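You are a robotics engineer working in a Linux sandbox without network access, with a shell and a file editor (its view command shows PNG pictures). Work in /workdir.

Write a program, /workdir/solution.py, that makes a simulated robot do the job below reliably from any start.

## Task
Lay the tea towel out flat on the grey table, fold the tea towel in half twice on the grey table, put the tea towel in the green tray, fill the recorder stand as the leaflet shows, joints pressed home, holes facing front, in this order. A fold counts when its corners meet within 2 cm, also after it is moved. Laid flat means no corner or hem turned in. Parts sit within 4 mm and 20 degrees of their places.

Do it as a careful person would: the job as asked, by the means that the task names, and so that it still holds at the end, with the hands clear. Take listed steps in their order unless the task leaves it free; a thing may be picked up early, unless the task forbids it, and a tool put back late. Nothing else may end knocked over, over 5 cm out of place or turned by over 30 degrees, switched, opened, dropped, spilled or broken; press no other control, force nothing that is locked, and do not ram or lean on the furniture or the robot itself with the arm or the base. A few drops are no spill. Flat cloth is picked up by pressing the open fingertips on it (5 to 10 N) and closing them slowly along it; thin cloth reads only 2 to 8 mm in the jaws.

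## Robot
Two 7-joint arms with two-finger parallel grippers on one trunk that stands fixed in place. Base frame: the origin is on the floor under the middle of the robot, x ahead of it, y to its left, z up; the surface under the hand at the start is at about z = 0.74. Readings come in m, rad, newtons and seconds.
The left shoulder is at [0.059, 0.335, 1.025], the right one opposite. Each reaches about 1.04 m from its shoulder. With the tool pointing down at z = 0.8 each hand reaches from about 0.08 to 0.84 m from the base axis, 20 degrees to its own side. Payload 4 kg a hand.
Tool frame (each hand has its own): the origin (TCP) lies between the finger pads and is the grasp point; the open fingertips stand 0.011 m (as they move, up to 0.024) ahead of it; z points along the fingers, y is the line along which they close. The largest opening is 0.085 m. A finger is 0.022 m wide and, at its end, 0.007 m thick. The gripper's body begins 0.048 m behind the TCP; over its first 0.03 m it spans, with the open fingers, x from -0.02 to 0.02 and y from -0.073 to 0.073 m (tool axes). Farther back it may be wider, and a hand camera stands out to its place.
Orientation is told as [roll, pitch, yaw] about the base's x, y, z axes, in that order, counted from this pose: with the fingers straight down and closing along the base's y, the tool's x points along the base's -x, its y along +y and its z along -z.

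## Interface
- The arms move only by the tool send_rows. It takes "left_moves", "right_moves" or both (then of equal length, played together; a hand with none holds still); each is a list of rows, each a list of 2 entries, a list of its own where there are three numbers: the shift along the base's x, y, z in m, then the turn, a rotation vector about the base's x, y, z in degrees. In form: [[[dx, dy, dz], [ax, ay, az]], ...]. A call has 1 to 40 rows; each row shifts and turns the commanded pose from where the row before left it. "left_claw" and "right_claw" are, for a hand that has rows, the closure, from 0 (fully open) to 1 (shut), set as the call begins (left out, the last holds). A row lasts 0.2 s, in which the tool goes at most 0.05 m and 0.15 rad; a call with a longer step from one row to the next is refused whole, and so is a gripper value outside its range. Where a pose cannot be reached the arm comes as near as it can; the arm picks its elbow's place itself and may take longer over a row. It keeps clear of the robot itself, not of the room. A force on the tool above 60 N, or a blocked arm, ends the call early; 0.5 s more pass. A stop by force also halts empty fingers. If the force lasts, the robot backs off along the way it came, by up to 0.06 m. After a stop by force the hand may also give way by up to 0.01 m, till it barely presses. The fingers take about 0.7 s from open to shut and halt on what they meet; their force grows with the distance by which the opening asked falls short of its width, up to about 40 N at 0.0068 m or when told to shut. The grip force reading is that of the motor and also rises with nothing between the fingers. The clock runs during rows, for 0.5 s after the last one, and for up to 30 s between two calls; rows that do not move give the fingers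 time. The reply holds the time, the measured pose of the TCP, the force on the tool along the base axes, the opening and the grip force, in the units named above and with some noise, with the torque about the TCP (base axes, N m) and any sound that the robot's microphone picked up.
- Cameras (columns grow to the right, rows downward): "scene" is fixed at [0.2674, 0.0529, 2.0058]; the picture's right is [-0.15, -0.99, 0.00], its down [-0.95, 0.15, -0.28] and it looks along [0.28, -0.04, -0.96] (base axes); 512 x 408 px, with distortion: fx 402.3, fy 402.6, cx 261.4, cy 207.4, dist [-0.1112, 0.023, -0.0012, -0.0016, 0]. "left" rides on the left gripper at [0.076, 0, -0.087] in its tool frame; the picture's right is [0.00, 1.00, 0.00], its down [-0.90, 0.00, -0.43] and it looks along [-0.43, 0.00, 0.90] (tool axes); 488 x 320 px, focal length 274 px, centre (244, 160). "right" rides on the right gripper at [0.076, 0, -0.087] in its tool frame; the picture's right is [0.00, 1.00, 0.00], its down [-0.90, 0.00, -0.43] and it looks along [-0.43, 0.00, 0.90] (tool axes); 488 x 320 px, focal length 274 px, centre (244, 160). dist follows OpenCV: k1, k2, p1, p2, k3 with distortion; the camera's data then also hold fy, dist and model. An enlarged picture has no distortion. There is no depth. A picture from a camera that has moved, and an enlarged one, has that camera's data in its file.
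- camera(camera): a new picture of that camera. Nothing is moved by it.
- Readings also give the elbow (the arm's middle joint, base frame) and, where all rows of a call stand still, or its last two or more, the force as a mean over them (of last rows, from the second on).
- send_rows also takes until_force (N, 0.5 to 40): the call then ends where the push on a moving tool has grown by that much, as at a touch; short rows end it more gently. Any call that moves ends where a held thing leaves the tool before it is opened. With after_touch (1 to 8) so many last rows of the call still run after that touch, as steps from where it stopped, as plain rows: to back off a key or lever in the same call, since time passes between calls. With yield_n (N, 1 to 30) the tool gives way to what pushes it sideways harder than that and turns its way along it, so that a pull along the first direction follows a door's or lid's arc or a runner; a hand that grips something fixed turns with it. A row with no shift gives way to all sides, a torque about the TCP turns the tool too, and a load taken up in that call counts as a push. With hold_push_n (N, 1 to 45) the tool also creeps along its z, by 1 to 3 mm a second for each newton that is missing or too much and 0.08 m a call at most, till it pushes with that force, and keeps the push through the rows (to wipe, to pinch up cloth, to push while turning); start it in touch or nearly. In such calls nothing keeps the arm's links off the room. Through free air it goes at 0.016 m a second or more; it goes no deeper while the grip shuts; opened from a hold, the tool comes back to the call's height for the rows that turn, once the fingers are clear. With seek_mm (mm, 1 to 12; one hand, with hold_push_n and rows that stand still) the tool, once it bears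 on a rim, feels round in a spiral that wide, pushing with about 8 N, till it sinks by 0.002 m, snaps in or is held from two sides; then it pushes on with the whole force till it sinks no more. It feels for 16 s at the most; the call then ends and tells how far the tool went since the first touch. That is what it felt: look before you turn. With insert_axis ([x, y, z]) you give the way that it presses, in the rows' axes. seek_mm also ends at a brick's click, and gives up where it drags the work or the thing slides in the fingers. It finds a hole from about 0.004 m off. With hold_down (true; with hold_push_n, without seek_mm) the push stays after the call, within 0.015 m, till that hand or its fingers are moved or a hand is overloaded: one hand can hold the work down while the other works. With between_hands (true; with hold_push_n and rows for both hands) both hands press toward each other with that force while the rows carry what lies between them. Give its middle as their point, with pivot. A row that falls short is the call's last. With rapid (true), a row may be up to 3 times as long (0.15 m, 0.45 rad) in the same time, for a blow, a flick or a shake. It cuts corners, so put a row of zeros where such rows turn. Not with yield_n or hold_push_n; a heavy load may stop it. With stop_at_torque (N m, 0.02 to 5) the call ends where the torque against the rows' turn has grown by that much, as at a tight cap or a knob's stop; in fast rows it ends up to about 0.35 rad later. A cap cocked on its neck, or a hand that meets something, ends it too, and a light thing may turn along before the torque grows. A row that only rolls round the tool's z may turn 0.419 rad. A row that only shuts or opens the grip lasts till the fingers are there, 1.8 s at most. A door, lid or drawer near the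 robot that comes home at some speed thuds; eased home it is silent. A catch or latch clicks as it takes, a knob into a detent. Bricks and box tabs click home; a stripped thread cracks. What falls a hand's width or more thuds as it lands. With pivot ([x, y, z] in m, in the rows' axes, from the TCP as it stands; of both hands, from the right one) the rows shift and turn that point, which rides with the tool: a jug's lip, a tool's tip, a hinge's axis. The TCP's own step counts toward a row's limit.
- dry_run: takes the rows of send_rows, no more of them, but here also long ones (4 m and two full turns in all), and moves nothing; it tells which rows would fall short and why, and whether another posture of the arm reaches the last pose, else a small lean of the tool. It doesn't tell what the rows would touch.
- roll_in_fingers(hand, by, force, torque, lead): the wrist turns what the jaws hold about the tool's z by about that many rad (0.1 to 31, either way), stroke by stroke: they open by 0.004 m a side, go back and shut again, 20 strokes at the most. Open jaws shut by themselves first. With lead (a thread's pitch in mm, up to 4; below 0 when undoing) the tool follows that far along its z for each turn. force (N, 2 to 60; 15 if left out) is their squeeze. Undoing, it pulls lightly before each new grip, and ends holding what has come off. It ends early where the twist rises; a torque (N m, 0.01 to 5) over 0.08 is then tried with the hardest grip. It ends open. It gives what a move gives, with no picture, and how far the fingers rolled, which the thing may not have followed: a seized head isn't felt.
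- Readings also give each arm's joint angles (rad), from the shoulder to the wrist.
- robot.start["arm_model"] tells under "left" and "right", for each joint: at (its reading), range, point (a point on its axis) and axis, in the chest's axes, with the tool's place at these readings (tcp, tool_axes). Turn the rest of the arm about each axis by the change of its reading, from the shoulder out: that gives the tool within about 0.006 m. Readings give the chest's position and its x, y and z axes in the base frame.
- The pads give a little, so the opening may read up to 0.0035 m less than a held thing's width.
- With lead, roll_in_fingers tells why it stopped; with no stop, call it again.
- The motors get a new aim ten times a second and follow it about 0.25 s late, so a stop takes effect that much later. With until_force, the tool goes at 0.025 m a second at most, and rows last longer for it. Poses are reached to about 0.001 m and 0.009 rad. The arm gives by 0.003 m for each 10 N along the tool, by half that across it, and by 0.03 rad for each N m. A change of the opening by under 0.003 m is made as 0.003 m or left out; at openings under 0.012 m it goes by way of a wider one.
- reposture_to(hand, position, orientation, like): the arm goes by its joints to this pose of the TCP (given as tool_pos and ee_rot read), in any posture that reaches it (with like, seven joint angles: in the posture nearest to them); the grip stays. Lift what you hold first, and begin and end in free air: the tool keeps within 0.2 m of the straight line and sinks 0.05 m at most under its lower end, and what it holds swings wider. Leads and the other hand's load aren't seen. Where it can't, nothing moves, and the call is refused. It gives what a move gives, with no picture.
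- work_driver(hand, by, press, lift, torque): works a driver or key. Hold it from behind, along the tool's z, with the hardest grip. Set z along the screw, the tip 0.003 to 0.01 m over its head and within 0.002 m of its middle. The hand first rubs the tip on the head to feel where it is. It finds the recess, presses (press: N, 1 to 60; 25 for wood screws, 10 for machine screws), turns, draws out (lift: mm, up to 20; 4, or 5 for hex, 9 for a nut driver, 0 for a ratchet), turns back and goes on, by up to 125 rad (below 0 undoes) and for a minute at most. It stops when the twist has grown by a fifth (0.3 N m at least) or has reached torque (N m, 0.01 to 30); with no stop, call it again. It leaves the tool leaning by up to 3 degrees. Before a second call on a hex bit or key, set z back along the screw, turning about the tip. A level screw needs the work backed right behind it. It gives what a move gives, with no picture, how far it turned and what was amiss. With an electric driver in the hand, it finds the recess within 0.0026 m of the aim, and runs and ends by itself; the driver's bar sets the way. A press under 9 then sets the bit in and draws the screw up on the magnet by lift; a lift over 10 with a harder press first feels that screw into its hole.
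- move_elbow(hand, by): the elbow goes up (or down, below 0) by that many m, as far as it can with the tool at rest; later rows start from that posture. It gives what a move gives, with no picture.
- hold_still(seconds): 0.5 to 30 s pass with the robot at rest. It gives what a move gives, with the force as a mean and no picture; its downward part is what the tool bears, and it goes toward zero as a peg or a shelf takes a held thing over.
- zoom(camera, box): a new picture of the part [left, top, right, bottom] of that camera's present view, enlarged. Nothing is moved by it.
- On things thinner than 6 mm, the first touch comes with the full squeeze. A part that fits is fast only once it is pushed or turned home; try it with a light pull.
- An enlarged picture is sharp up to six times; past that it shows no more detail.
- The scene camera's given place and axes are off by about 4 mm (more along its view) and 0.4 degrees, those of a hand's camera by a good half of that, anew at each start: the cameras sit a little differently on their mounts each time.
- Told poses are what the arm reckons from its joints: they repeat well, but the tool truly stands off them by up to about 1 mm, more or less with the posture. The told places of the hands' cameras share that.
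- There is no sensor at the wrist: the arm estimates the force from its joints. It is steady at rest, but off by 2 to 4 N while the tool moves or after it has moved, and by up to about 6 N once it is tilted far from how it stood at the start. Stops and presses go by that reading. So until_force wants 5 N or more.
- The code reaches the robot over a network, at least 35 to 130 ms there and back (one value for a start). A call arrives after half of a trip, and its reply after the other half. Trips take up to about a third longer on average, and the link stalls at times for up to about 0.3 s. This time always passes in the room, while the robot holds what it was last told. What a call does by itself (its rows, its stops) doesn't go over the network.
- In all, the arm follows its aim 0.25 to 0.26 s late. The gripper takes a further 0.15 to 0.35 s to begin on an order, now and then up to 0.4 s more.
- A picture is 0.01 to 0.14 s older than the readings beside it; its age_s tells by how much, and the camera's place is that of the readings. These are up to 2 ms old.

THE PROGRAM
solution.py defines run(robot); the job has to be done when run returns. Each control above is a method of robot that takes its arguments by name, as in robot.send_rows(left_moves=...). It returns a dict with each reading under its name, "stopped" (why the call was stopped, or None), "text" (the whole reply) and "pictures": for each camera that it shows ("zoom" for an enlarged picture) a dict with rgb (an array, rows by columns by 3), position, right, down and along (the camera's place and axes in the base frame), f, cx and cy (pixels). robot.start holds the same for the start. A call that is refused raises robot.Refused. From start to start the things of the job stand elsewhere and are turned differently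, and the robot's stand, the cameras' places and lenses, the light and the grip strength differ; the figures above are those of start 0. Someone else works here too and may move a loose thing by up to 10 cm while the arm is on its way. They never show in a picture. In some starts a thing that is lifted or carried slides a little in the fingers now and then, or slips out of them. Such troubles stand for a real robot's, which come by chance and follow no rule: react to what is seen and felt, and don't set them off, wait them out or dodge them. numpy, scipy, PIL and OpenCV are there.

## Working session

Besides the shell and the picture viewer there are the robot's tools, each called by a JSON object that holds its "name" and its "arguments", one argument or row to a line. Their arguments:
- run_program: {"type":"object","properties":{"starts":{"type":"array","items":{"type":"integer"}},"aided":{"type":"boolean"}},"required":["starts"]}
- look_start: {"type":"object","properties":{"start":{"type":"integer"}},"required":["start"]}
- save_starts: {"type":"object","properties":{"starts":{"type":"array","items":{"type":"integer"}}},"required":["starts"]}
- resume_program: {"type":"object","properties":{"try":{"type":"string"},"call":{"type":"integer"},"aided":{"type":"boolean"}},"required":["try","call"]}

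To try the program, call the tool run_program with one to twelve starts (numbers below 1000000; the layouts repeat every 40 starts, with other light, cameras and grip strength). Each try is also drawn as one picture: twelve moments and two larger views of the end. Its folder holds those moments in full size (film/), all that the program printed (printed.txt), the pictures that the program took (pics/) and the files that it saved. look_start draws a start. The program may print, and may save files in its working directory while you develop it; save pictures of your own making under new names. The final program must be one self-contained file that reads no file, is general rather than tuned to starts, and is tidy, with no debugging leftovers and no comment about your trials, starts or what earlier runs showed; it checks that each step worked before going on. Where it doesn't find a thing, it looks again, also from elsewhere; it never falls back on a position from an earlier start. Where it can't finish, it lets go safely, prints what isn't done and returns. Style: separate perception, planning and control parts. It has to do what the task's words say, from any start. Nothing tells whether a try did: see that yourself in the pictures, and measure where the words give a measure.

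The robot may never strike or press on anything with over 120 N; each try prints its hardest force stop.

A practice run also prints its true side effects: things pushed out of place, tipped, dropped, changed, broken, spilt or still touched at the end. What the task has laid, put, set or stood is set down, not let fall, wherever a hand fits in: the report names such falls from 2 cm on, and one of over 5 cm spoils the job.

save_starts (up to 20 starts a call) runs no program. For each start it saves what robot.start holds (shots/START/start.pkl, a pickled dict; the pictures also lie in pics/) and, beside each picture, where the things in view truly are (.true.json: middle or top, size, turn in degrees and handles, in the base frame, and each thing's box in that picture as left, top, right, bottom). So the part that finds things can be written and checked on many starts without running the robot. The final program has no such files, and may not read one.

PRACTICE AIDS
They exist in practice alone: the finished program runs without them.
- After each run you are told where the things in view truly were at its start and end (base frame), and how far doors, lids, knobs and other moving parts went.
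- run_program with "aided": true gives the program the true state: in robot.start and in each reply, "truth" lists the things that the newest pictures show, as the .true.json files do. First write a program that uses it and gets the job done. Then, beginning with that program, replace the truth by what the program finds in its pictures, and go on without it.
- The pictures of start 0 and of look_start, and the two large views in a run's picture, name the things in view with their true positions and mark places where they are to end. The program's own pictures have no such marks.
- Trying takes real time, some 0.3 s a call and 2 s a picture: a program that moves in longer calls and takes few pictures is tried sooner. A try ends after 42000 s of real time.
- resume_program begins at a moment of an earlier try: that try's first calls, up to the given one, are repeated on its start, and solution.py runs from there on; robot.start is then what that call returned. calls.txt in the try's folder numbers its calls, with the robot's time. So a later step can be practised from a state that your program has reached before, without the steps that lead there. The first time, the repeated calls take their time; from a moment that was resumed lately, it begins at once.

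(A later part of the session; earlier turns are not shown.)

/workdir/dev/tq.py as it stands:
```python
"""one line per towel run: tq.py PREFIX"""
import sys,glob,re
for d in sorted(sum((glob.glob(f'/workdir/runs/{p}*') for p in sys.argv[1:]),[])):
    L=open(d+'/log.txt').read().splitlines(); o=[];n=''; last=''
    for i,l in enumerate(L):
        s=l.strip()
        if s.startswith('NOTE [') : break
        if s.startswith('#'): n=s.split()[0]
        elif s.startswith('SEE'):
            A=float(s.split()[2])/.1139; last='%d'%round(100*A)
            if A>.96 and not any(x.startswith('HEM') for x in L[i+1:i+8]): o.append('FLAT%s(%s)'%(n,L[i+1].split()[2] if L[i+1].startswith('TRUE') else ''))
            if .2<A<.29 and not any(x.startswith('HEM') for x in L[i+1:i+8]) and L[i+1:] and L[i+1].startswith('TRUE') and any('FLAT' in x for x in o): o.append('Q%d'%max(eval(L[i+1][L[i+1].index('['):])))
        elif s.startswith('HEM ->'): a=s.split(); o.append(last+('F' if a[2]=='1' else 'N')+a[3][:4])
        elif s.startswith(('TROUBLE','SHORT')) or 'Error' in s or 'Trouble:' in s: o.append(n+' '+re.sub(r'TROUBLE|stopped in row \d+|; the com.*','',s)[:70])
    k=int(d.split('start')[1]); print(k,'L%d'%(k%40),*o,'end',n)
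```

{"name": "run_program", "arguments": {
  "starts": [280,281,285,288,293,297,310,317,299,294,313,292],
  "aided": true
}}

```text
start 280: the program ran to its end; ended at 1280 s after 617 calls; force stops 0; side effects: none; picture: runs/110_start280/film.png
truly, at the start (base frame, m): tea towel middle [0.624, 0.008, 0.757], its own corners [[0.493, 0.04, 0.741], [0.591, 0.01, 0.741], [0.776, -0.08, 0.746], [0.651, 0.113, 0.741]], 32% lying open; grey table top [0.702, 0.022, 0.74], turned -94.0 degrees; towel tray top [0.723, 0.369, 0.744], turned -75.0 degrees; recorder stand middle [0.555, -0.112, 0.765], turned -98.0 degrees; cleaning rod middle [0.698, -0.286, 0.855], turned -95.0 degrees; cream foot joint middle [0.51, -0.208, 0.781], turned -95.0 degrees; red foot joint middle [0.44, -0.27, 0.781], turned -95.0 degrees; blue foot joint middle [0.446, -0.202, 0.781], turned -95.0 degrees; cream middle joint middle [0.568, -0.281, 0.835], turned -95.0 degrees; cream head joint middle [0.637, -0.219, 0.811], turned -95.0 degrees; red middle joint middle [0.631, -0.287, 0.835], turned -95.0 degrees; red head joint middle [0.574, -0.213, 0.811], turned -95.0 degrees; blue middle joint middle [0.701, -0.225, 0.835], turned -95.0 degrees; blue head joint middle [0.504, -0.276, 0.811], turned -95.0 degrees; drying board middle [0.571, -0.247, 0.759], turned -95.0 degrees; leaflet middle [0.885, -0.261, 0.873], turned -91.0 degrees
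truly, at the end (base frame, m): tea towel middle [0.711, 0.387, 0.748], its own corners [[0.601, 0.42, 0.751], [0.6, 0.415, 0.745], [0.597, 0.422, 0.746], [0.617, 0.414, 0.748]], 27% lying open; grey table top [0.702, 0.022, 0.74], turned -94.0 degrees; towel tray top [0.723, 0.37, 0.744], turned -75.0 degrees; recorder stand middle [0.555, -0.112, 0.765], turned -98.0 degrees; cleaning rod middle [0.673, -0.123, 0.861], turned -96.0 degrees; cream foot joint middle [0.451, -0.097, 0.787], turned -98.0 degrees; red foot joint middle [0.525, -0.108, 0.787], turned -94.0 degrees; blue foot joint middle [0.6, -0.119, 0.787], turned -103.0 degrees; cream middle joint middle [0.451, -0.097, 0.888], turned -98.0 degrees; cream head joint middle [0.451, -0.096, 1.02], turned -98.0 degrees; red middle joint middle [0.525, -0.108, 0.888], turned -97.0 degrees; red head joint middle [0.525, -0.108, 1.019], turned -99.0 degrees; blue middle joint middle [0.6, -0.119, 0.888], turned -98.0 degrees; blue head joint middle [0.6, -0.119, 1.019], turned -99.0 degrees; drying board middle [0.57, -0.247, 0.759], turned -95.0 degrees

start 281: the program ran to its end; ended at 1268 s after 572 calls; force stops 0; side effects: none; picture: runs/110_start281/film.png
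truly, at the start (base frame, m): tea towel middle [0.645, -0.029, 0.756], its own corners [[0.527, -0.063, 0.772], [0.603, -0.026, 0.741], [0.762, -0.101, 0.758], [0.63, 0.097, 0.741]], 29% lying open; grey table top [0.724, -0.016, 0.74], turned -88.0 degrees; towel tray top [0.657, 0.32, 0.744], turned -91.0 degrees; recorder stand middle [0.624, -0.255, 0.765], turned -87.0 degrees; cleaning rod middle [0.773, -0.402, 0.855], turned -81.0 degrees; cream foot joint middle [0.571, -0.372, 0.781], turned -81.0 degrees; red foot joint middle [0.518, -0.449, 0.781], turned -81.0 degrees; blue foot joint middle [0.508, -0.382, 0.781], turned -81.0 degrees; cream middle joint middle [0.645, -0.429, 0.835], turned -81.0 degrees; cream head joint middle [0.697, -0.352, 0.811], turned -81.0 degrees; red middle joint middle [0.708, -0.419, 0.835], turned -81.0 degrees; red head joint middle [0.634, -0.362, 0.811], turned -81.0 degrees; blue middle joint middle [0.761, -0.342, 0.835], turned -81.0 degrees; blue head joint middle [0.582, -0.439, 0.811], turned -81.0 degrees; drying board middle [0.64, -0.395, 0.759], turned -81.0 degrees; green tray middle [0.657, 0.32, 0.755], turned -91.0 degrees
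truly, at the end (base frame, m): tea towel middle [0.642, 0.327, 0.748], its own corners [[0.552, 0.393, 0.747], [0.551, 0.389, 0.747], [0.545, 0.395, 0.748], [0.553, 0.391, 0.745]], 25% lying open; grey table top [0.724, -0.016, 0.74], turned -88.0 degrees; towel tray top [0.656, 0.321, 0.744], turned -91.0 degrees; recorder stand middle [0.625, -0.255, 0.765], turned -87.0 degrees; cleaning rod middle [0.744, -0.248, 0.861], turned -80.0 degrees; cream foot joint middle [0.519, -0.26, 0.787], turned -88.0 degrees; red foot joint middle [0.594, -0.257, 0.787], turned -88.0 degrees; blue foot joint middle [0.67, -0.253, 0.787], turned -81.0 degrees; cream middle joint middle [0.519, -0.26, 0.888], turned -88.0 degrees; cream head joint middle [0.519, -0.26, 1.019], turned -88.0 degrees; red middle joint middle [0.594, -0.257, 0.888], turned -89.0 degrees; red head joint middle [0.594, -0.257, 1.019], turned -89.0 degrees; blue middle joint middle [0.67, -0.253, 0.888], turned -89.0 degrees; blue head joint middle [0.67, -0.253, 1.019], turned -85.0 degrees; drying board middle [0.639, -0.395, 0.759], turned -81.0 degrees; green tray middle [0.656, 0.321, 0.755], turned -91.0 degrees

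start 285: the program ran to its end; ended at 2460 s after 1122 calls; force stops 0; side effects: none; picture: runs/110_start285/film.png
truly, at the start (base frame, m): tea towel middle [0.756, -0.057, 0.756], its own corners [[0.641, -0.057, 0.765], [0.737, -0.11, 0.742], [0.881, -0.117, 0.748], [0.752, -0.005, 0.741]], 30% lying open; grey table top [0.739, -0.061, 0.74], turned -90.0 degrees; towel tray top [0.678, 0.249, 0.744], turned -85.0 degrees; recorder stand middle [0.633, -0.21, 0.765], turned -71.0 degrees; cleaning rod middle [0.747, -0.485, 0.855], turned -95.0 degrees; cream foot joint middle [0.558, -0.407, 0.781], turned -95.0 degrees; red foot joint middle [0.488, -0.469, 0.781], turned -95.0 degrees; blue foot joint middle [0.477, -0.416, 0.781], turned 141.0 degrees; cream middle joint middle [0.616, -0.48, 0.835], turned -95.0 degrees; cream head joint middle [0.686, -0.418, 0.811], turned -95.0 degrees; red middle joint middle [0.68, -0.486, 0.835], turned -95.0 degrees; red head joint middle [0.622, -0.413, 0.811], turned -95.0 degrees; blue middle joint middle [0.749, -0.424, 0.835], turned -95.0 degrees; blue head joint middle [0.552, -0.475, 0.811], turned -95.0 degrees; drying board middle [0.619, -0.446, 0.759], turned -95.0 degrees; green tray middle [0.678, 0.249, 0.755], turned -85.0 degrees
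truly, at the end (base frame, m): tea towel middle [0.744, 0.027, 0.748], its own corners [[0.649, 0.097, 0.747], [0.648, 0.094, 0.748], [0.648, 0.09, 0.757], [0.649, 0.095, 0.745]], 26% lying open; grey table top [0.739, -0.061, 0.74], turned -90.0 degrees; towel tray top [0.749, 0.012, 0.744], turned -90.0 degrees; recorder stand middle [0.633, -0.21, 0.765], turned -71.0 degrees; cleaning rod middle [0.733, -0.169, 0.861], turned -95.0 degrees; cream foot joint middle [0.533, -0.243, 0.787], turned -72.0 degrees; red foot joint middle [0.605, -0.22, 0.787], turned -71.0 degrees; blue foot joint middle [0.675, -0.195, 0.787], turned -73.0 degrees; cream middle joint middle [0.533, -0.243, 0.888], turned -72.0 degrees; cream head joint middle [0.533, -0.243, 1.019], turned -72.0 degrees; red middle joint middle [0.605, -0.22, 0.888], turned -68.0 degrees; red head joint middle [0.605, -0.22, 1.019], turned -71.0 degrees; blue middle joint middle [0.675, -0.195, 0.888], turned -72.0 degrees; blue head joint middle [0.675, -0.195, 1.019], turned -74.0 degrees; drying board middle [0.618, -0.446, 0.759], turned -95.0 degrees
Not done: the towel does not lie folded in the tray and the tray is not back in its place (the corners have come apart)

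start 288: the program ran to its end; ended at 1164 s after 554 calls; force stops 0; side effects: none; picture: runs/110_start288/film.png
truly, at the start (base frame, m): tea towel middle [0.688, 0.076, 0.756], its own corners [[0.555, 0.059, 0.741], [0.643, 0.066, 0.741], [0.76, 0.068, 0.762], [0.637, 0.199, 0.741]], 30% lying open; grey table top [0.7, 0.038, 0.74], turned -96.0 degrees; towel tray top [0.619, 0.399, 0.744], turned -83.0 degrees; recorder stand middle [0.568, -0.124, 0.765], turned -107.0 degrees; cleaning rod middle [0.678, -0.4, 0.855], turned -95.0 degrees; cream foot joint middle [0.489, -0.321, 0.781], turned -95.0 degrees; red foot joint middle [0.42, -0.383, 0.781], turned -95.0 degrees; blue foot joint middle [0.426, -0.316, 0.781], turned -95.0 degrees; cream middle joint middle [0.547, -0.395, 0.835], turned -95.0 degrees; cream head joint middle [0.617, -0.332, 0.811], turned -95.0 degrees; red middle joint middle [0.611, -0.4, 0.835], turned -95.0 degrees; red head joint middle [0.553, -0.327, 0.811], turned -95.0 degrees; blue middle joint middle [0.681, -0.338, 0.835], turned -95.0 degrees; blue head joint middle [0.483, -0.389, 0.811], turned -95.0 degrees; drying board middle [0.55, -0.361, 0.759], turned -95.0 degrees; green tray middle [0.619, 0.399, 0.755], turned -83.0 degrees
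truly, at the end (base frame, m): tea towel middle [0.617, 0.419, 0.748], its own corners [[0.51, 0.471, 0.747], [0.511, 0.467, 0.749], [0.51, 0.462, 0.75], [0.507, 0.463, 0.745]], 27% lying open; grey table top [0.7, 0.038, 0.74], turned -96.0 degrees; towel tray top [0.622, 0.399, 0.744], turned -82.0 degrees; recorder stand middle [0.568, -0.124, 0.765], turned -107.0 degrees; cleaning rod middle [0.678, -0.164, 0.861], turned -96.0 degrees; cream foot joint middle [0.468, -0.093, 0.787], turned -108.0 degrees; red foot joint middle [0.54, -0.115, 0.787], turned -112.0 degrees; blue foot joint middle [0.611, -0.138, 0.787], turned -114.0 degrees; cream middle joint middle [0.469, -0.093, 0.888], turned -108.0 degrees; cream head joint middle [0.469, -0.093, 1.019], turned -108.0 degrees; red middle joint middle [0.54, -0.115, 0.888], turned -110.0 degrees; red head joint middle [0.54, -0.115, 1.019], turned -111.0 degrees; blue middle joint middle [0.611, -0.138, 0.888], turned -109.0 degrees; blue head joint middle [0.611, -0.138, 1.019], turned -108.0 degrees; drying board middle [0.55, -0.361, 0.759], turned -95.0 degrees; green tray middle [0.622, 0.399, 0.755], turned -82.0 degrees

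start 293: the program ran to its end; ended at 1431 s after 647 calls; force stops 0; side effects: none; picture: runs/110_start293/film.png
truly, at the start (base frame, m): tea towel middle [0.543, -0.07, 0.757], its own corners [[0.421, -0.046, 0.741], [0.522, -0.133, 0.742], [0.687, -0.118, 0.741], [0.571, -0.013, 0.741]], 28% lying open; grey table top [0.581, -0.048, 0.74], turned -95.0 degrees; towel tray top [0.511, 0.31, 0.744], turned -69.0 degrees; recorder stand middle [0.461, -0.184, 0.765], turned -77.0 degrees; cleaning rod middle [0.592, -0.437, 0.855], turned -79.0 degrees; cream foot joint middle [0.388, -0.415, 0.781], turned -79.0 degrees; red foot joint middle [0.339, -0.494, 0.781], turned -79.0 degrees; blue foot joint middle [0.326, -0.428, 0.781], turned -79.0 degrees; cream middle joint middle [0.465, -0.469, 0.835], turned -79.0 degrees; cream head joint middle [0.514, -0.39, 0.811], turned -79.0 degrees; red middle joint middle [0.527, -0.456, 0.835], turned -79.0 degrees; red head joint middle [0.451, -0.402, 0.811], turned -79.0 degrees; blue middle joint middle [0.577, -0.377, 0.835], turned -79.0 degrees; blue head joint middle [0.37, -0.474, 0.765], turned -75.0 degrees; drying board middle [0.458, -0.436, 0.759], turned -79.0 degrees; leaflet middle [0.758, -0.391, 0.873], turned -94.0 degrees
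truly, at the end (base frame, m): tea towel middle [0.506, 0.321, 0.748], its own corners [[0.393, 0.342, 0.745], [0.39, 0.357, 0.745], [0.39, 0.347, 0.748], [0.412, 0.328, 0.745]], 27% lying open; grey table top [0.581, -0.048, 0.74], turned -95.0 degrees; towel tray top [0.513, 0.31, 0.744], turned -69.0 degrees; recorder stand middle [0.461, -0.184, 0.765], turned -77.0 degrees; cleaning rod middle [0.569, -0.152, 0.861], turned -80.0 degrees; cream foot joint middle [0.358, -0.206, 0.787], turned -77.0 degrees; red foot joint middle [0.431, -0.19, 0.787], turned -75.0 degrees; blue foot joint middle [0.505, -0.173, 0.787], turned -75.0 degrees; cream middle joint middle [0.358, -0.206, 0.888], turned -78.0 degrees; cream head joint middle [0.358, -0.206, 1.019], turned -79.0 degrees; red middle joint middle [0.431, -0.19, 0.888], turned -78.0 degrees; red head joint middle [0.431, -0.19, 1.019], turned -79.0 degrees; blue middle joint middle [0.505, -0.173, 0.888], turned -79.0 degrees; blue head joint middle [0.504, -0.173, 1.02], turned -73.0 degrees; drying board middle [0.458, -0.435, 0.759], turned -79.0 degrees; green tray middle [0.513, 0.31, 0.755], turned -69.0 degrees

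start 297: the program ran to its end; ended at 2723 s after 1224 calls; force stops 0; side effects: none; picture: runs/110_start297/film.png
truly, at the start (base frame, m): tea towel middle [0.715, -0.043, 0.758], its own corners [[0.623, -0.118, 0.75], [0.679, -0.055, 0.741], [0.857, -0.073, 0.763], [0.68, 0.064, 0.741]], 26% lying open; towel tray top [0.741, 0.332, 0.744], turned -108.0 degrees; recorder stand middle [0.641, -0.19, 0.765], turned -98.0 degrees; cleaning rod middle [0.767, -0.416, 0.855], turned -95.0 degrees; cream foot joint middle [0.578, -0.337, 0.781], turned -95.0 degrees; red foot joint middle [0.508, -0.399, 0.781], turned -95.0 degrees; blue foot joint middle [0.514, -0.332, 0.781], turned -95.0 degrees; cream middle joint middle [0.636, -0.411, 0.835], turned -95.0 degrees; cream head joint middle [0.706, -0.348, 0.811], turned -95.0 degrees; red middle joint middle [0.7, -0.416, 0.835], turned -95.0 degrees; red head joint middle [0.642, -0.343, 0.811], turned -95.0 degrees; blue middle joint middle [0.769, -0.354, 0.835], turned -95.0 degrees; blue head joint middle [0.572, -0.405, 0.811], turned -95.0 degrees; drying board middle [0.639, -0.377, 0.759], turned -95.0 degrees
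truly, at the end (base frame, m): tea towel middle [0.765, 0.032, 0.745], its own corners [[0.649, -0.106, 0.751], [0.695, 0.176, 0.743], [0.699, 0.194, 0.741], [0.718, -0.078, 0.742]], 48% lying open; grey table top [0.748, -0.027, 0.74], turned -97.0 degrees; towel tray top [0.73, 0.452, 0.744], turned -96.0 degrees; recorder stand middle [0.641, -0.19, 0.765], turned -98.0 degrees; cleaning rod middle [0.759, -0.207, 0.861], turned -100.0 degrees; cream foot joint middle [0.537, -0.175, 0.787], turned -99.0 degrees; red foot joint middle [0.611, -0.186, 0.787], turned -107.0 degrees; blue foot joint middle [0.685, -0.197, 0.787], turned -152.0 degrees; cream middle joint middle [0.537, -0.175, 0.888], turned -99.0 degrees; cream head joint middle [0.537, -0.175, 1.019], turned -100.0 degrees; red middle joint middle [0.611, -0.186, 0.888], turned -105.0 degrees; red head joint middle [0.611, -0.186, 1.019], turned -98.0 degrees; blue middle joint middle [0.685, -0.197, 0.888], turned -150.0 degrees; blue head joint middle [0.685, -0.197, 1.019], turned -101.0 degrees; drying board middle [0.639, -0.377, 0.759], turned -95.0 degrees
Not done: the towel does not lie folded in the tray and the tray is not back in its place (the towel does not lie flat)

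start 310: the program ran to its end; ended at 1132 s after 541 calls; force stops 0; side effects: none; picture: runs/110_start310/film.png
truly, at the start (base frame, m): tea towel middle [0.7, 0.054, 0.758], its own corners [[0.591, 0.038, 0.754], [0.673, 0.066, 0.741], [0.827, -0.048, 0.745], [0.727, 0.158, 0.741]], 28% lying open; grey table top [0.76, 0.059, 0.74], turned -94.0 degrees; towel tray top [0.769, 0.455, 0.744], turned -104.0 degrees; recorder stand middle [0.587, -0.104, 0.765], turned -91.0 degrees; cleaning rod middle [0.761, -0.324, 0.855], turned -94.0 degrees; cream foot joint middle [0.56, -0.233, 0.781], turned -121.0 degrees; red foot joint middle [0.503, -0.312, 0.781], turned -94.0 degrees; blue foot joint middle [0.508, -0.244, 0.781], turned -94.0 degrees; cream middle joint middle [0.631, -0.321, 0.835], turned -94.0 degrees; cream head joint middle [0.699, -0.257, 0.811], turned -94.0 degrees; red middle joint middle [0.694, -0.325, 0.835], turned -94.0 degrees; red head joint middle [0.635, -0.253, 0.811], turned -94.0 degrees; blue middle joint middle [0.763, -0.262, 0.835], turned -94.0 degrees; blue head joint middle [0.567, -0.316, 0.811], turned -94.0 degrees; drying board middle [0.633, -0.287, 0.759], turned -94.0 degrees
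truly, at the end (base frame, m): tea towel middle [0.768, 0.471, 0.747], its own corners [[0.686, 0.557, 0.746], [0.683, 0.553, 0.747], [0.685, 0.548, 0.75], [0.686, 0.553, 0.745]], 26% lying open; grey table top [0.76, 0.059, 0.74], turned -94.0 degrees; towel tray top [0.768, 0.454, 0.744], turned -103.0 degrees; recorder stand middle [0.587, -0.104, 0.765], turned -91.0 degrees; cleaning rod middle [0.692, -0.105, 0.861], turned -95.0 degrees; cream foot joint middle [0.482, -0.103, 0.787], turned -91.0 degrees; red foot joint middle [0.557, -0.104, 0.787], turned -90.0 degrees; blue foot joint middle [0.631, -0.105, 0.787], turned -96.0 degrees; cream middle joint middle [0.482, -0.103, 0.888], turned -92.0 degrees; cream head joint middle [0.482, -0.103, 1.019], turned -92.0 degrees; red middle joint middle [0.557, -0.104, 0.888], turned -93.0 degrees; red head joint middle [0.557, -0.104, 1.019], turned -92.0 degrees; blue middle joint middle [0.631, -0.105, 0.888], turned -94.0 degrees; blue head joint middle [0.631, -0.105, 1.019], turned -92.0 degrees; drying board middle [0.633, -0.287, 0.759], turned -94.0 degrees

start 317: the program ran to its end; ended at 1968 s after 874 calls; force stops 0; side effects: none; picture: runs/110_start317/film.png
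truly, at the start (base frame, m): tea towel middle [0.714, 0.075, 0.758], its own corners [[0.619, 0.021, 0.756], [0.658, 0.079, 0.741], [0.882, 0.029, 0.741], [0.713, 0.184, 0.742]], 29% lying open; grey table top [0.751, 0.065, 0.74], turned -93.0 degrees; towel tray top [0.719, 0.414, 0.744], turned -81.0 degrees; recorder stand middle [0.599, -0.074, 0.765], turned -80.0 degrees; cleaning rod middle [0.766, -0.335, 0.855], turned -73.0 degrees; cream foot joint middle [0.562, -0.333, 0.781], turned -73.0 degrees; red foot joint middle [0.52, -0.417, 0.781], turned -73.0 degrees; blue foot joint middle [0.501, -0.352, 0.781], turned -73.0 degrees; cream middle joint middle [0.643, -0.379, 0.835], turned -73.0 degrees; cream head joint middle [0.684, -0.295, 0.811], turned -73.0 degrees; red middle joint middle [0.704, -0.36, 0.835], turned -73.0 degrees; red head joint middle [0.623, -0.314, 0.811], turned -73.0 degrees; blue middle joint middle [0.745, -0.277, 0.835], turned -73.0 degrees; blue head joint middle [0.585, -0.366, 0.766], turned -161.0 degrees; drying board middle [0.633, -0.347, 0.759], turned -73.0 degrees; green tray middle [0.719, 0.414, 0.755], turned -81.0 degrees
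truly, at the end (base frame, m): tea towel middle [0.712, 0.431, 0.749], its own corners [[0.607, 0.48, 0.746], [0.608, 0.471, 0.749], [0.603, 0.475, 0.755], [0.609, 0.478, 0.745]], 25% lying open; grey table top [0.751, 0.065, 0.74], turned -93.0 degrees; towel tray top [0.717, 0.412, 0.744], turned -81.0 degrees; recorder stand middle [0.6, -0.074, 0.765], turned -80.0 degrees; cleaning rod middle [0.714, -0.049, 0.861], turned -75.0 degrees; cream foot joint middle [0.497, -0.092, 0.787], turned -82.0 degrees; red foot joint middle [0.569, -0.079, 0.787], turned -81.0 degrees; blue foot joint middle [0.644, -0.067, 0.787], turned -75.0 degrees; cream middle joint middle [0.497, -0.092, 0.888], turned -82.0 degrees; cream head joint middle [0.497, -0.092, 1.019], turned -84.0 degrees; red middle joint middle [0.569, -0.079, 0.888], turned -81.0 degrees; red head joint middle [0.569, -0.08, 1.019], turned -82.0 degrees; blue middle joint middle [0.644, -0.067, 0.888], turned -82.0 degrees; blue head joint middle [0.644, -0.067, 1.019], turned -80.0 degrees; drying board middle [0.632, -0.347, 0.759], turned -73.0 degrees

start 299: the program ran to its end; ended at 1421 s after 634 calls; force stops 0; side effects: none; picture: runs/110_start299/film.png
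truly, at the start (base frame, m): tea towel middle [0.522, -0.058, 0.757], its own corners [[0.436, -0.146, 0.75], [0.485, -0.069, 0.741], [0.682, -0.028, 0.758], [0.447, 0.04, 0.741]], 30% lying open; grey table top [0.631, -0.113, 0.74], turned -96.0 degrees; towel tray top [0.565, 0.189, 0.744], turned -89.0 degrees; recorder stand middle [0.479, -0.259, 0.765], turned -79.0 degrees; cleaning rod middle [0.628, -0.57, 0.855], turned -94.0 degrees; cream foot joint middle [0.429, -0.475, 0.781], turned 69.0 degrees; red foot joint middle [0.348, -0.568, 0.781], turned -124.0 degrees; blue foot joint middle [0.374, -0.489, 0.781], turned -94.0 degrees; cream middle joint middle [0.497, -0.566, 0.835], turned -94.0 degrees; cream head joint middle [0.566, -0.503, 0.811], turned -94.0 degrees; red middle joint middle [0.561, -0.571, 0.835], turned -94.0 degrees; red head joint middle [0.502, -0.498, 0.811], turned -94.0 degrees; blue middle joint middle [0.63, -0.508, 0.835], turned -94.0 degrees; blue head joint middle [0.415, -0.594, 0.761], turned -145.0 degrees; drying board middle [0.499, -0.532, 0.759], turned -94.0 degrees; leaflet middle [0.803, -0.431, 0.873], turned -100.0 degrees
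truly, at the end (base frame, m): tea towel middle [0.561, 0.194, 0.75], its own corners [[0.48, 0.268, 0.745], [0.452, 0.235, 0.747], [0.454, 0.245, 0.751], [0.45, 0.235, 0.745]], 28% lying open; grey table top [0.631, -0.113, 0.74], turned -96.0 degrees; towel tray top [0.566, 0.189, 0.744], turned -89.0 degrees; recorder stand middle [0.48, -0.259, 0.765], turned -79.0 degrees; cleaning rod middle [0.586, -0.232, 0.861], turned -95.0 degrees; cream foot joint middle [0.376, -0.279, 0.787], turned -79.0 degrees; red foot joint middle [0.45, -0.265, 0.787], turned -80.0 degrees; blue foot joint middle [0.524, -0.25, 0.787], turned -81.0 degrees; cream middle joint middle [0.376, -0.279, 0.888], turned -81.0 degrees; cream head joint middle [0.376, -0.279, 1.019], turned -81.0 degrees; red middle joint middle [0.45, -0.265, 0.888], turned -81.0 degrees; red head joint middle [0.45, -0.265, 1.019], turned -80.0 degrees; blue middle joint middle [0.524, -0.25, 0.888], turned -80.0 degrees; blue head joint middle [0.524, -0.25, 1.019], turned -79.0 degrees; drying board middle [0.499, -0.532, 0.759], turned -94.0 degrees

start 294: the program ran to its end; ended at 1493 s after 646 calls; force stops 0; side effects: none; picture: runs/110_start294/film.png
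truly, at the start (base frame, m): tea towel middle [0.642, -0.017, 0.756], its own corners [[0.568, -0.103, 0.749], [0.609, -0.031, 0.741], [0.809, 0.005, 0.765], [0.566, 0.086, 0.744]], 31% lying open; grey table top [0.699, 0.001, 0.74], turned -88.0 degrees; towel tray top [0.702, 0.33, 0.744], turned -98.0 degrees; recorder stand middle [0.649, -0.179, 0.765], turned -103.0 degrees; cleaning rod middle [0.784, -0.392, 0.855], turned -76.0 degrees; cream foot joint middle [0.58, -0.38, 0.781], turned -76.0 degrees; red foot joint middle [0.534, -0.461, 0.781], turned -76.0 degrees; blue foot joint middle [0.518, -0.395, 0.781], turned -76.0 degrees; cream middle joint middle [0.658, -0.43, 0.835], turned -76.0 degrees; cream head joint middle [0.704, -0.348, 0.811], turned -76.0 degrees; red middle joint middle [0.721, -0.414, 0.835], turned -76.0 degrees; red head joint middle [0.642, -0.364, 0.811], turned -76.0 degrees; blue middle joint middle [0.766, -0.333, 0.835], turned -76.0 degrees; blue head joint middle [0.618, -0.456, 0.764], turned -161.0 degrees; drying board middle [0.65, -0.397, 0.759], turned -76.0 degrees
truly, at the end (base frame, m): tea towel middle [0.689, 0.338, 0.747], its own corners [[0.608, 0.425, 0.745], [0.604, 0.419, 0.748], [0.602, 0.412, 0.749], [0.605, 0.42, 0.745]], 26% lying open; grey table top [0.699, 0.001, 0.74], turned -88.0 degrees; towel tray top [0.7, 0.329, 0.744], turned -99.0 degrees; recorder stand middle [0.649, -0.179, 0.765], turned -103.0 degrees; cleaning rod middle [0.752, -0.207, 0.861], turned -76.0 degrees; cream foot joint middle [0.546, -0.155, 0.787], turned -104.0 degrees; red foot joint middle [0.619, -0.172, 0.787], turned -102.0 degrees; blue foot joint middle [0.692, -0.188, 0.787], turned -102.0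 degrees; cream middle joint middle [0.546, -0.155, 0.888], turned -104.0 degrees; cream head joint middle [0.546, -0.155, 1.019], turned -104.0 degrees; red middle joint middle [0.619, -0.172, 0.888], turned -105.0 degrees; red head joint middle [0.619, -0.172, 1.019], turned -105.0 degrees; blue middle joint middle [0.692, -0.188, 0.888], turned -104.0 degrees; blue head joint middle [0.692, -0.188, 1.019], turned -98.0 degrees; drying board middle [0.65, -0.397, 0.759], turned -76.0 degrees

start 313: the program ran to its end; ended at 1304 s after 595 calls; force stops 0; side effects: none; picture: runs/110_start313/film.png
truly, at the start (base frame, m): tea towel middle [0.567, 0.181, 0.755], its own corners [[0.454, 0.128, 0.778], [0.522, 0.179, 0.741], [0.749, 0.155, 0.758], [0.54, 0.319, 0.741]], 35% lying open; grey table top [0.59, 0.133, 0.74], turned -87.0 degrees; towel tray top [0.55, 0.487, 0.744], turned -71.0 degrees; recorder stand middle [0.456, -0.064, 0.765], turned -62.0 degrees; cleaning rod middle [0.62, -0.268, 0.855], turned -73.0 degrees; cream foot joint middle [0.416, -0.266, 0.781], turned -73.0 degrees; red foot joint middle [0.374, -0.35, 0.781], turned -73.0 degrees; blue foot joint middle [0.354, -0.285, 0.781], turned -73.0 degrees; cream middle joint middle [0.497, -0.312, 0.835], turned -73.0 degrees; cream head joint middle [0.538, -0.228, 0.811], turned -73.0 degrees; red middle joint middle [0.558, -0.293, 0.835], turned -73.0 degrees; red head joint middle [0.477, -0.247, 0.811], turned -73.0 degrees; blue middle joint middle [0.599, -0.209, 0.835], turned -73.0 degrees; blue head joint middle [0.435, -0.331, 0.811], turned -73.0 degrees; green tray middle [0.55, 0.487, 0.755], turned -71.0 degrees; drying board middle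 [0.487, -0.279, 0.759], turned -73.0 degrees
truly, at the end (base frame, m): tea towel middle [0.542, 0.486, 0.748], its own corners [[0.433, 0.517, 0.746], [0.432, 0.528, 0.748], [0.432, 0.515, 0.751], [0.429, 0.514, 0.745]], 27% lying open; grey table top [0.59, 0.133, 0.74], turned -87.0 degrees; towel tray top [0.551, 0.487, 0.744], turned -71.0 degrees; recorder stand middle [0.456, -0.064, 0.765], turned -62.0 degrees; cleaning rod middle [0.556, -0.004, 0.861], turned -72.0 degrees; cream foot joint middle [0.363, -0.113, 0.787], turned -62.0 degrees; red foot joint middle [0.43, -0.078, 0.787], turned -56.0 degrees; blue foot joint middle [0.495, -0.043, 0.787], turned -58.0 degrees; cream middle joint middle [0.364, -0.113, 0.888], turned -63.0 degrees; cream head joint middle [0.364, -0.113, 1.019], turned -63.0 degrees; red middle joint middle [0.43, -0.078, 0.888], turned -63.0 degrees; red head joint middle [0.43, -0.078, 1.019], turned -63.0 degrees; blue middle joint middle [0.495, -0.043, 0.888], turned -61.0 degrees; blue head joint middle [0.495, -0.043, 1.019], turned -64.0 degrees; drying board middle [0.486, -0.279, 0.759], turned -73.0 degrees; green tray middle [0.551, 0.487, 0.755], turned -71.0 degrees

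start 292: the program ran to its end; ended at 1153 s after 522 calls; force stops 0; side effects: none; picture: runs/110_start292/film.png
truly, at the start (base frame, m): tea towel middle [0.64, 0.026, 0.759], its own corners [[0.551, -0.042, 0.75], [0.609, 0.018, 0.741], [0.769, -0.03, 0.753], [0.621, 0.154, 0.741]], 27% lying open; grey table top [0.654, 0.03, 0.74], turned -87.0 degrees; towel tray top [0.524, 0.36, 0.744], turned -72.0 degrees; recorder stand middle [0.574, -0.192, 0.765], turned -112.0 degrees; cleaning rod middle [0.729, -0.387, 0.855], turned -87.0 degrees; cream foot joint middle [0.531, -0.335, 0.781], turned -87.0 degrees; red foot joint middle [0.486, -0.418, 0.781], turned 121.0 degrees; blue foot joint middle [0.467, -0.339, 0.781], turned -87.0 degrees; cream middle joint middle [0.599, -0.4, 0.835], turned -87.0 degrees; cream head joint middle [0.659, -0.329, 0.811], turned -87.0 degrees; red middle joint middle [0.663, -0.397, 0.835], turned -87.0 degrees; red head joint middle [0.595, -0.332, 0.811], turned -87.0 degrees; blue middle joint middle [0.723, -0.326, 0.835], turned -87.0 degrees; blue head joint middle [0.535, -0.403, 0.811], turned -87.0 degrees; green tray middle [0.524, 0.36, 0.755], turned -72.0 degrees; drying board middle [0.597, -0.366, 0.759], turned -87.0 degrees
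truly, at the end (base frame, m): tea towel middle [0.509, 0.367, 0.747], its own corners [[0.399, 0.405, 0.746], [0.395, 0.4, 0.747], [0.397, 0.393, 0.749], [0.399, 0.402, 0.745]], 27% lying open; grey table top [0.654, 0.03, 0.74], turned -87.0 degrees; towel tray top [0.523, 0.358, 0.744], turned -72.0 degrees; recorder stand middle [0.574, -0.192, 0.765], turned -112.0 degrees; cleaning rod middle [0.674, -0.242, 0.861], turned -89.0 degrees; cream foot joint middle [0.477, -0.153, 0.787], turned -112.0 degrees; red foot joint middle [0.547, -0.181, 0.787], turned -111.0 degrees; blue foot joint middle [0.616, -0.21, 0.787], turned -117.0 degrees; cream middle joint middle [0.477, -0.153, 0.888], turned -114.0 degrees; cream head joint middle [0.477, -0.153, 1.019], turned -114.0 degrees; red middle joint middle [0.547, -0.181, 0.888], turned -114.0 degrees; red head joint middle [0.547, -0.181, 1.019], turned -112.0 degrees; blue middle joint middle [0.616, -0.21, 0.888], turned -113.0 degrees; blue head joint middle [0.616, -0.21, 1.019], turned -115.0 degrees; green tray middle [0.523, 0.358, 0.755], turned -72.0 degrees; drying board middle [0.596, -0.365, 0.759], turned -87.0 degrees
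```

```bash
cd /workdir; python dev/tq.py 110 | cut -c1-700; grep -n "TROUBLE\|SHORT" runs/110_*/log.txt | cut -c10-170
```

```text
280 L0 30Fshif 29Fpull 43Fmiss 48Fpull 48Nshif 47Npull 44Nshif 57Fshak 37Fdraw 55Ftowe 59Flaid 74Fdraw FLAT#206(0.98) FLAT#216(0.99) Q26 Q21 Q19 Q21 end #350
281 L1 29Fstra #66  carrying  (right hand): the held thing left the tool 45Flaid 74Fdraw FLAT#90(0.99) FLAT#99(1.0) Q10 Q13 Q12 Q10 Q9 end #236
285 L5 30Fshif 31Fpull 38Fshif 36Fpull 45Nlaid 56Nleft 68Nrigh 71Fdraw 90Ftowe 91Flaid 84Fdraw FLAT#196(1.0) 101FiroL FLAT#205(1.0) Q6 Q17 #294  the corners have come apart Q8 Q8 47Nstra 48Nlaid 49Ndraw 50Fdraw 51Ftowe 51Flaid 45Fdraw 45Ndraw 50Fstra 50Flaid 49Fdraw 50Ndraw 50Nstra 50Nlaid 49Ndraw 50Fdraw 50Ftowe 50Fstra 50Flaid 46Fdraw 58Ftowe 57Flaid 83Fdraw FLAT#692(0.99) FLAT#702(1.0) Q10 Q23 #803  the corners have come apart end #806
288 L8 30Fstra 32Flaid 72Fdraw 92Ndraw 93Nlaid 97Ndraw FLAT#151(1.0) FLAT#163(1.0) Q5 Q12 Q9 Q9 end #292
292 L12 27Fstra 37Flaid 78Fdraw FLAT#96(0.95) 97Ndraw FLAT#110(0.99) FLAT#119(0.99) Q8 Q11 Q11 Q12 Q13 end #250
293 L13 27Fshif 36Fpull 40Flaid 70Fdraw 91Ndraw 96Nlaid 97Ndraw 101Fdraw FLAT#169(0.99) 101FiroL FLAT#176(0.99) Q8 Q19 Q20 Q34 Q35 end #323
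294 L14 31Fstra 36Flaid 80Fdraw 91Nleft 91Nrigh 91Ftowe 91Flaid 88Fdraw FLAT#164(1.0) Q13 Q15 Q16 Q14 Q13 end #304
297 L17 24Fshif 26Fpull 30Flaid 52Fdraw 56Nleft 80Ndraw 89Nlaid 93Ndraw FLAT#158(0.98) Q16 Q14 Q15 #269  the corners have come apart Q19 Q19 27Fpull 29Fshif 29Fpull 34Flaid 32Fpull 31Fstra 33Flaid 69Fdraw 78Nleft 96Ndraw FLAT#467(0.95) 96NiroL FLAT#474(0.95) 96NiroL 97Nlaid 95Ndraw FLAT#524(1.0) 100NiroL FLAT#531(1.0) FLAT#540(1.0) Q9 Q16 #628  carrying  (right hand): the held thing left the tool #635  the corners have come apart Q12 Q12 24Fshif 24Fpull 26Fshif 24Fpull 28Nshif 28Npull 28Nlaid 27Fpull 38Fstra 39Flaid 45Fdraw #827  the towel does not lie flat end #831
299 L19 28Fstra 37Flaid 75Fdraw 81Ndraw FLAT#98(0.99) FLAT#110(1.0) Q39 Q38 Q38 Q38 Q39 Q38 Q44 Q44 end #292
310 L30 27Fshif 30Fpull 42Fstra 42Flaid 73Fdraw FLAT#113(0.99) 99FiroR FLAT#122(0.99) 99FiroR FLAT#131(0.99) FLAT#140(1.0) Q10 Q10 Q14 Q11 Q9 end #276
313 L33 33Fstra 35Flaid 77Fdraw 87Nrigh 94Ndraw FLAT#131(0.97) 98FiroL FLAT#140(0.98) 98NiroL FLAT#149(0.98) 98FiroL FLAT#158(0.98) 98NiroL FLAT#167(0.98) Q17 Q18 Q10 Q12 Q15 Q15 #325 SHORT {'right': <[0.45, -0.4, 1.13] y90 l0@0>} [] end #325
317 L37 28Fshif 30Fpull 45Fstra 46Flaid 65Fdraw FLAT#110(0.98) FLAT#120(0.99) Q6 Q12 #221  the corners have come apart Q11 Q11 28Fpull 30Flaid 63Fdraw 92Ndraw 96Nlaid 93Ndraw FLAT#364(0.98) Q17 Q18 Q20 Q14 Q11 end #504
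start281/log.txt:102:TROUBLE carrying stopped in row 21 (right hand): the held thing left the tool; the commanded pose is now the measured one
start281/log.txt:468:TROUBLE it has been moved
start281/log.txt:542:TROUBLE its holes do not face front
start281/log.txt:697:TROUBLE stopped in row 5 (right hand): the held thing left the tool; the commanded pose is now the measured one
start285/log.txt:539:TROUBLE the corners have come apart
start285/log.txt:1517:TROUBLE the corners have come apart
start288/log.txt:689:TROUBLE it has been moved
start294/log.txt:605:TROUBLE it has been moved
start294/log.txt:895:TROUBLE it has been moved
start297/log.txt:493:TROUBLE the corners have come apart
start297/log.txt:1173:TROUBLE carrying stopped in row 34 (right hand): the held thing left the tool; the commanded pose is now the measured one
start297/log.txt:1184:TROUBLE the corners have come apart
start297/log.txt:1560:TROUBLE the towel does not lie flat
start297/log.txt:1797:TROUBLE stopped in row 4 (right hand): the held thing left the tool; the commanded pose is now the measured one
start297/log.txt:1918:TROUBLE it did not go in
start297/log.txt:1934:TROUBLE it is not where it was seen
start313/log.txt:576:SHORT {'right': <[0.45, -0.4, 1.13] y90 l0@0>} []
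start313/log.txt:897:SHORT {'right': <[0.45, -0.4, 1.13] y90 l0@0>} []
start317/log.txt:394:TROUBLE the corners have come apart
start317/log.txt:1085:TROUBLE its holes do not face front
start317/log.txt:1296:TROUBLE it has been moved
```

```bash
cd /workdir && cat dev/cl.sh dev/fl.sh; W=170 dev/fl.sh 110_start299 110 160 | grep -v "^ elbow" | awk '{ if ($1=="C") { if ($0!=last) print; last=$0 } else print }' | sed 's/ e\[[^]]*\]//g; s/ F\[[^]]*\]//g' | head -90
```

```text
#!/bin/bash
# cl.sh RUN lo hi [keepF]: calls with true corners
awk -v lo=$2 -v hi=$3 '/^   #/{n=substr($1,2)+0} n>=lo&&n<=hi' /workdir/runs/$1/log.txt | sed -E "s/ e\[[^]]*\]//g; $([ -z "$4" ] && echo 's/ F\[[^]]*\]//g;') s/([^0-9])0\./\1./g; s/, /,/g; s/ t[0-9]+ / /; s/ l[01]@-?[0-9]+//g; s/ +/ /g" | awk '/#/{printf "%s", $0; next} /^ C/{print}' | cut -c1-230
#!/bin/bash
# fl.sh RUN lo hi [grep -v pattern]: log between calls
awk -v lo=$2 -v hi=$3 '/^   #/{n=substr($1,2)+0} n>=lo&&n<=hi' /workdir/runs/$1/log.txt | grep -v "${4:-@@@}" | sed -E 's/([^0-9])0\./\1./g; s/, /,/g; s/np.float64//g; s/ t[0-9]+ / /; s/ +/ /g; s/the force on the tool changed by as much as was a/TOUCH/; s/opening=.*room/room/' | cut -c1-${W:-170}
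 #110 l<[.4566,.0456,1.1706] y180 l26@-0> g.0846 
 C [[366,208,1],[339,-86,3],[728,-127,1],[760,164,5],.746]
SEE area .1136 sides [.2911,.3893,.2911,.3864] fault .0048 skew -.0028
TRUE open 1.0 top .746 03 12 01 23 02 13 [396,391,295,292,493,489]
 #112 l<[.5606,.163,.8468] y264 l0@174> g.0441 
 #113 r<[.5346,-.0908,.8467] y264 l0@-33> g.0437 
 #114 l<[.5595,.1626,.7664] y264 l0@152> g.0441 r<[.5335,-.0929,.7668] y264 l0@129> g.0437 
 #115 l<[.5608,.1623,.7632] y264 l0@129> g.0449 r<[.5348,-.0921,.7632] y264 l0@84> g.0445 16.0 
 C [[367,208,1],[339,-86,3],[728,-127,1],[760,164,5],.746]
 #116 l<[.5622,.1619,.7649] y264 l0@28> g.032 r<[.5351,-.0906,.7648] y264 l1@74> g.032 16 
 C [[376,211,1],[346,-84,3],[726,-127,1],[757,165,5],.753]
 #117 l<[.5627,.162,.7655] y264 l0@-43> g.0222 r<[.5349,-.0903,.7655] y264 l0@61> g.0222 16 
 C [[381,210,1],[350,-85,3],[720,-128,1],[753,164,5],.756]
 #118 l<[.5625,.1616,.7657] y264 l0@-42> g.0113 r<[.5356,-.0902,.7658] y264 l1@58> g.0094 16 
 C [[387,209,1],[359,-86,3],[715,-127,1],[747,166,5],.758]
 #119 l<[.5613,.1624,.7661] y264 l0@-58> g.0113 r<[.5343,-.0912,.7659] y264 l0@68> g.0094 
 C [[387,209,1],[358,-86,3],[714,-127,1],[746,165,5],.757]
 #120 l<[.5608,.1622,.7663] y264 l0@-6> g.0027 r<[.5338,-.0919,.7657] y264 l1@66> g.0023 
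 C [[397,213,1],[358,-82,3],[711,-125,1],[741,167,5],.757]
 #123 l<[.5595,.1627,.7829] y264 l0@-6> g.0023 r<[.5329,-.0927,.7838] y264 l0@84> g.0023 
 C [[402,216,1],[356,-78,3],[709,-125,1],[739,166,5],.774]
 #124 l<[.3151,.1877,.9673] y264 l0@-141> g.0023 r<[.2913,-.0641,.968] y264 l0@-84> g.0023 
 C [[309,228,46],[274,-63,24],[291,-82,21],[323,209,23],.959]
 #125 l<[.3156,.1879,.9671] y264 l0@-152> g.0023 r<[.2918,-.064,.9677] y264 l0@-96> g.0023 
 C [[319,227,46],[284,-63,23],[299,-83,21],[336,207,23],.958]
 #126 l<[.5569,.1636,.7931] y264 l0@-141> g.0023 r<[.5324,-.0857,.7929] y265 l0@-5> g.0023 
 C [[427,227,1],[362,-63,4],[363,-88,1],[396,205,1],.784]
 #127 l<[.5569,.1636,.7932] y264 l0@-141> g.0398 
 C [[427,227,1],[361,-63,4],[363,-88,1],[396,205,1],.784]
 #128 l<[.557,.1628,.8533] y264 l0@-96> g.0398 
 C [[427,227,1],[361,-63,4],[363,-88,1],[396,205,1],.783]
 #129 r<[.5385,-.086,.772] y265 l0@-50> g.0023 
 C [[427,227,1],[362,-63,4],[363,-88,1],[396,205,1],.762]
 #130 l<[.4822,.1582,.8294] y265 l0@21> g.0655 
 C [[427,227,1],[362,-63,4],[363,-88,1],[396,205,1],.763]
 #131 l<[.4828,.1582,.761] y265 l0@85> g.0655 
 C [[427,227,1],[362,-63,4],[363,-88,1],[397,205,1],.763]
 #132 l<[.4828,.1582,.7591] y265 l0@28> g.0663 8 
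 C [[427,226,1],[362,-63,4],[363,-88,1],[397,205,1],.763]
 #133 l<[.555,.0452,.7591] y175 l1@40> g.0663 r<[.3086,-.013,.7715] y175 l0@85> g.0023 
 C [[623,103,1],[332,164,3],[314,161,-18],[600,133,1],.762]
 #134 l<[.5527,.0441,.815] y174 l0@46> g.0655 
 C [[622,103,1],[331,164,3],[314,161,-19],[600,133,1],.762]
 #135 l<[.4492,.1037,1.0478] y270 l10@89> g.085 
NOTE edge .0007
NOTE ledge [[284,-5],[-12,1],[-27,-194],[270,-196]] CALLS 136
SEE area .0564 sides [.1917,.2974,.1952,.2907] fault .0233 skew -.0111
TRUE open .5 top .762 03 12 01 23 02 13 [37,27,297,288,314,270]
 #137 l<[.5583,.0418,.829] y175 l0@118> g.0663 
 #138 l<[.5581,.0421,.7618] y175 l0@148> g.0663 
 #139 l<[.5592,.0412,.7593] y175 l0@-5> g.0667 8 
 C [[622,102,1],[332,164,3],[314,161,-18],[600,133,1],.762]
 #140 l<[.5522,.0412,.7592] y174 l1@-17> g.0667 r<[.2996,-.0131,.7713] y175 l0@85> g.0023 
 C [[616,102,1],[326,165,2],[313,162,-24],[594,132,1],.762]
 #141 l<[.5486,.0422,.814] y174 l0@-6> g.0663 
 C [[613,104,1],[324,164,0],[312,162,-25],[591,133,1],.762]
 #142 l<[.4447,.1034,1.0478] y270 l10@90> g.085 
NOTE edge .0005
NOTE ledge [[277,-6],[-19,1],[-37,-195],[260,-198]] CALLS 143
SEE area .0562 sides [.1931,.2936,.1967,.2877] fault .0232 skew .0042
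TRUE open .5 top .762 03 12 01 23 02 13 [36,27,295,281,307,268]
 #144 l<[.3173,.1797,.8307] y175 l60@-95> g.0725 
 #145 l<[.318,.1785,.7478] y174 l60@-96> g.0725 15 
 #146 l<[.3182,.1419,.7882] y175 l60@-96> g.0725 
 C [[613,104,1],[328,158,23],[304,156,15],[591,133,1],.763]
 #148 l<[.3188,.1499,.7824] y175 l60@-95> g.0542 
 C [[613,104,1],[328,159,23],[304,157,15],[591,133,1],.763]
 #149 l<[.3189,.1568,.777] y174 l60@-95> g.0371 
 C [[613,104,1],[327,158,23],[302,156,15],[591,133,1],.763]
 #150 l<[.3204,.1621,.7709] y175 l60@-96> g.0222 
 C [[613,104,1],[328,159,23],[303,156,15],[591,133,1],.763]
 #151 l<[.3203,.1652,.7663] y175 l60@-95> g.0105 
 C [[613,104,1],[327,158,24],[303,156,15],[591,133,1],.764]
 #152 l<[.321,.1668,.7613] y174 l60@-96> g.0023 
 C [[613,104,1],[327,160,18],[303,156,14],[591,133,1],.762]
NOTE aim 0 0 true [[5.0,-26.0],[-285.0,-4.0],[-310.0,-11.0],[-20.0,.0]]
 #154 l<[.5962,.1302,.7746] y351 l45@-97> g.0023 r<[.5568,-.0607,.7773] y-5 l41@83> g.0023 
 C [[621,102,1],[586,128,29],[614,117,24],[599,132,1],.771]
 #157 l<[.5965,.131,.7807] y351 l45@-97> g.0164 r<[.5558,-.0597,.7804] y-5 l40@83> g.0156 
 C [[622,101,1],[590,124,26],[611,113,26],[600,132,1],.771]
 #158 l<[.599,.1543,.7881] y351 l45@-97> g.0164 r<[.5541,-.0828,.7894] y-5 l40@83> g.0156 
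 C [[622,101,1],[598,132,3],[614,121,6],[600,132,1],.771]
 #159 l<[.6056,.2098,.8446] y351 l45@-97> g.0164 r<[.5489,-.1338,.8516] y-5 l40@83> g.0156 
 #160 l<[.6054,.2099,.8451] y270 l0@146> g.0164 r<[.5484,-.1333,.8512] y90 l1@-151> g.0156 
```

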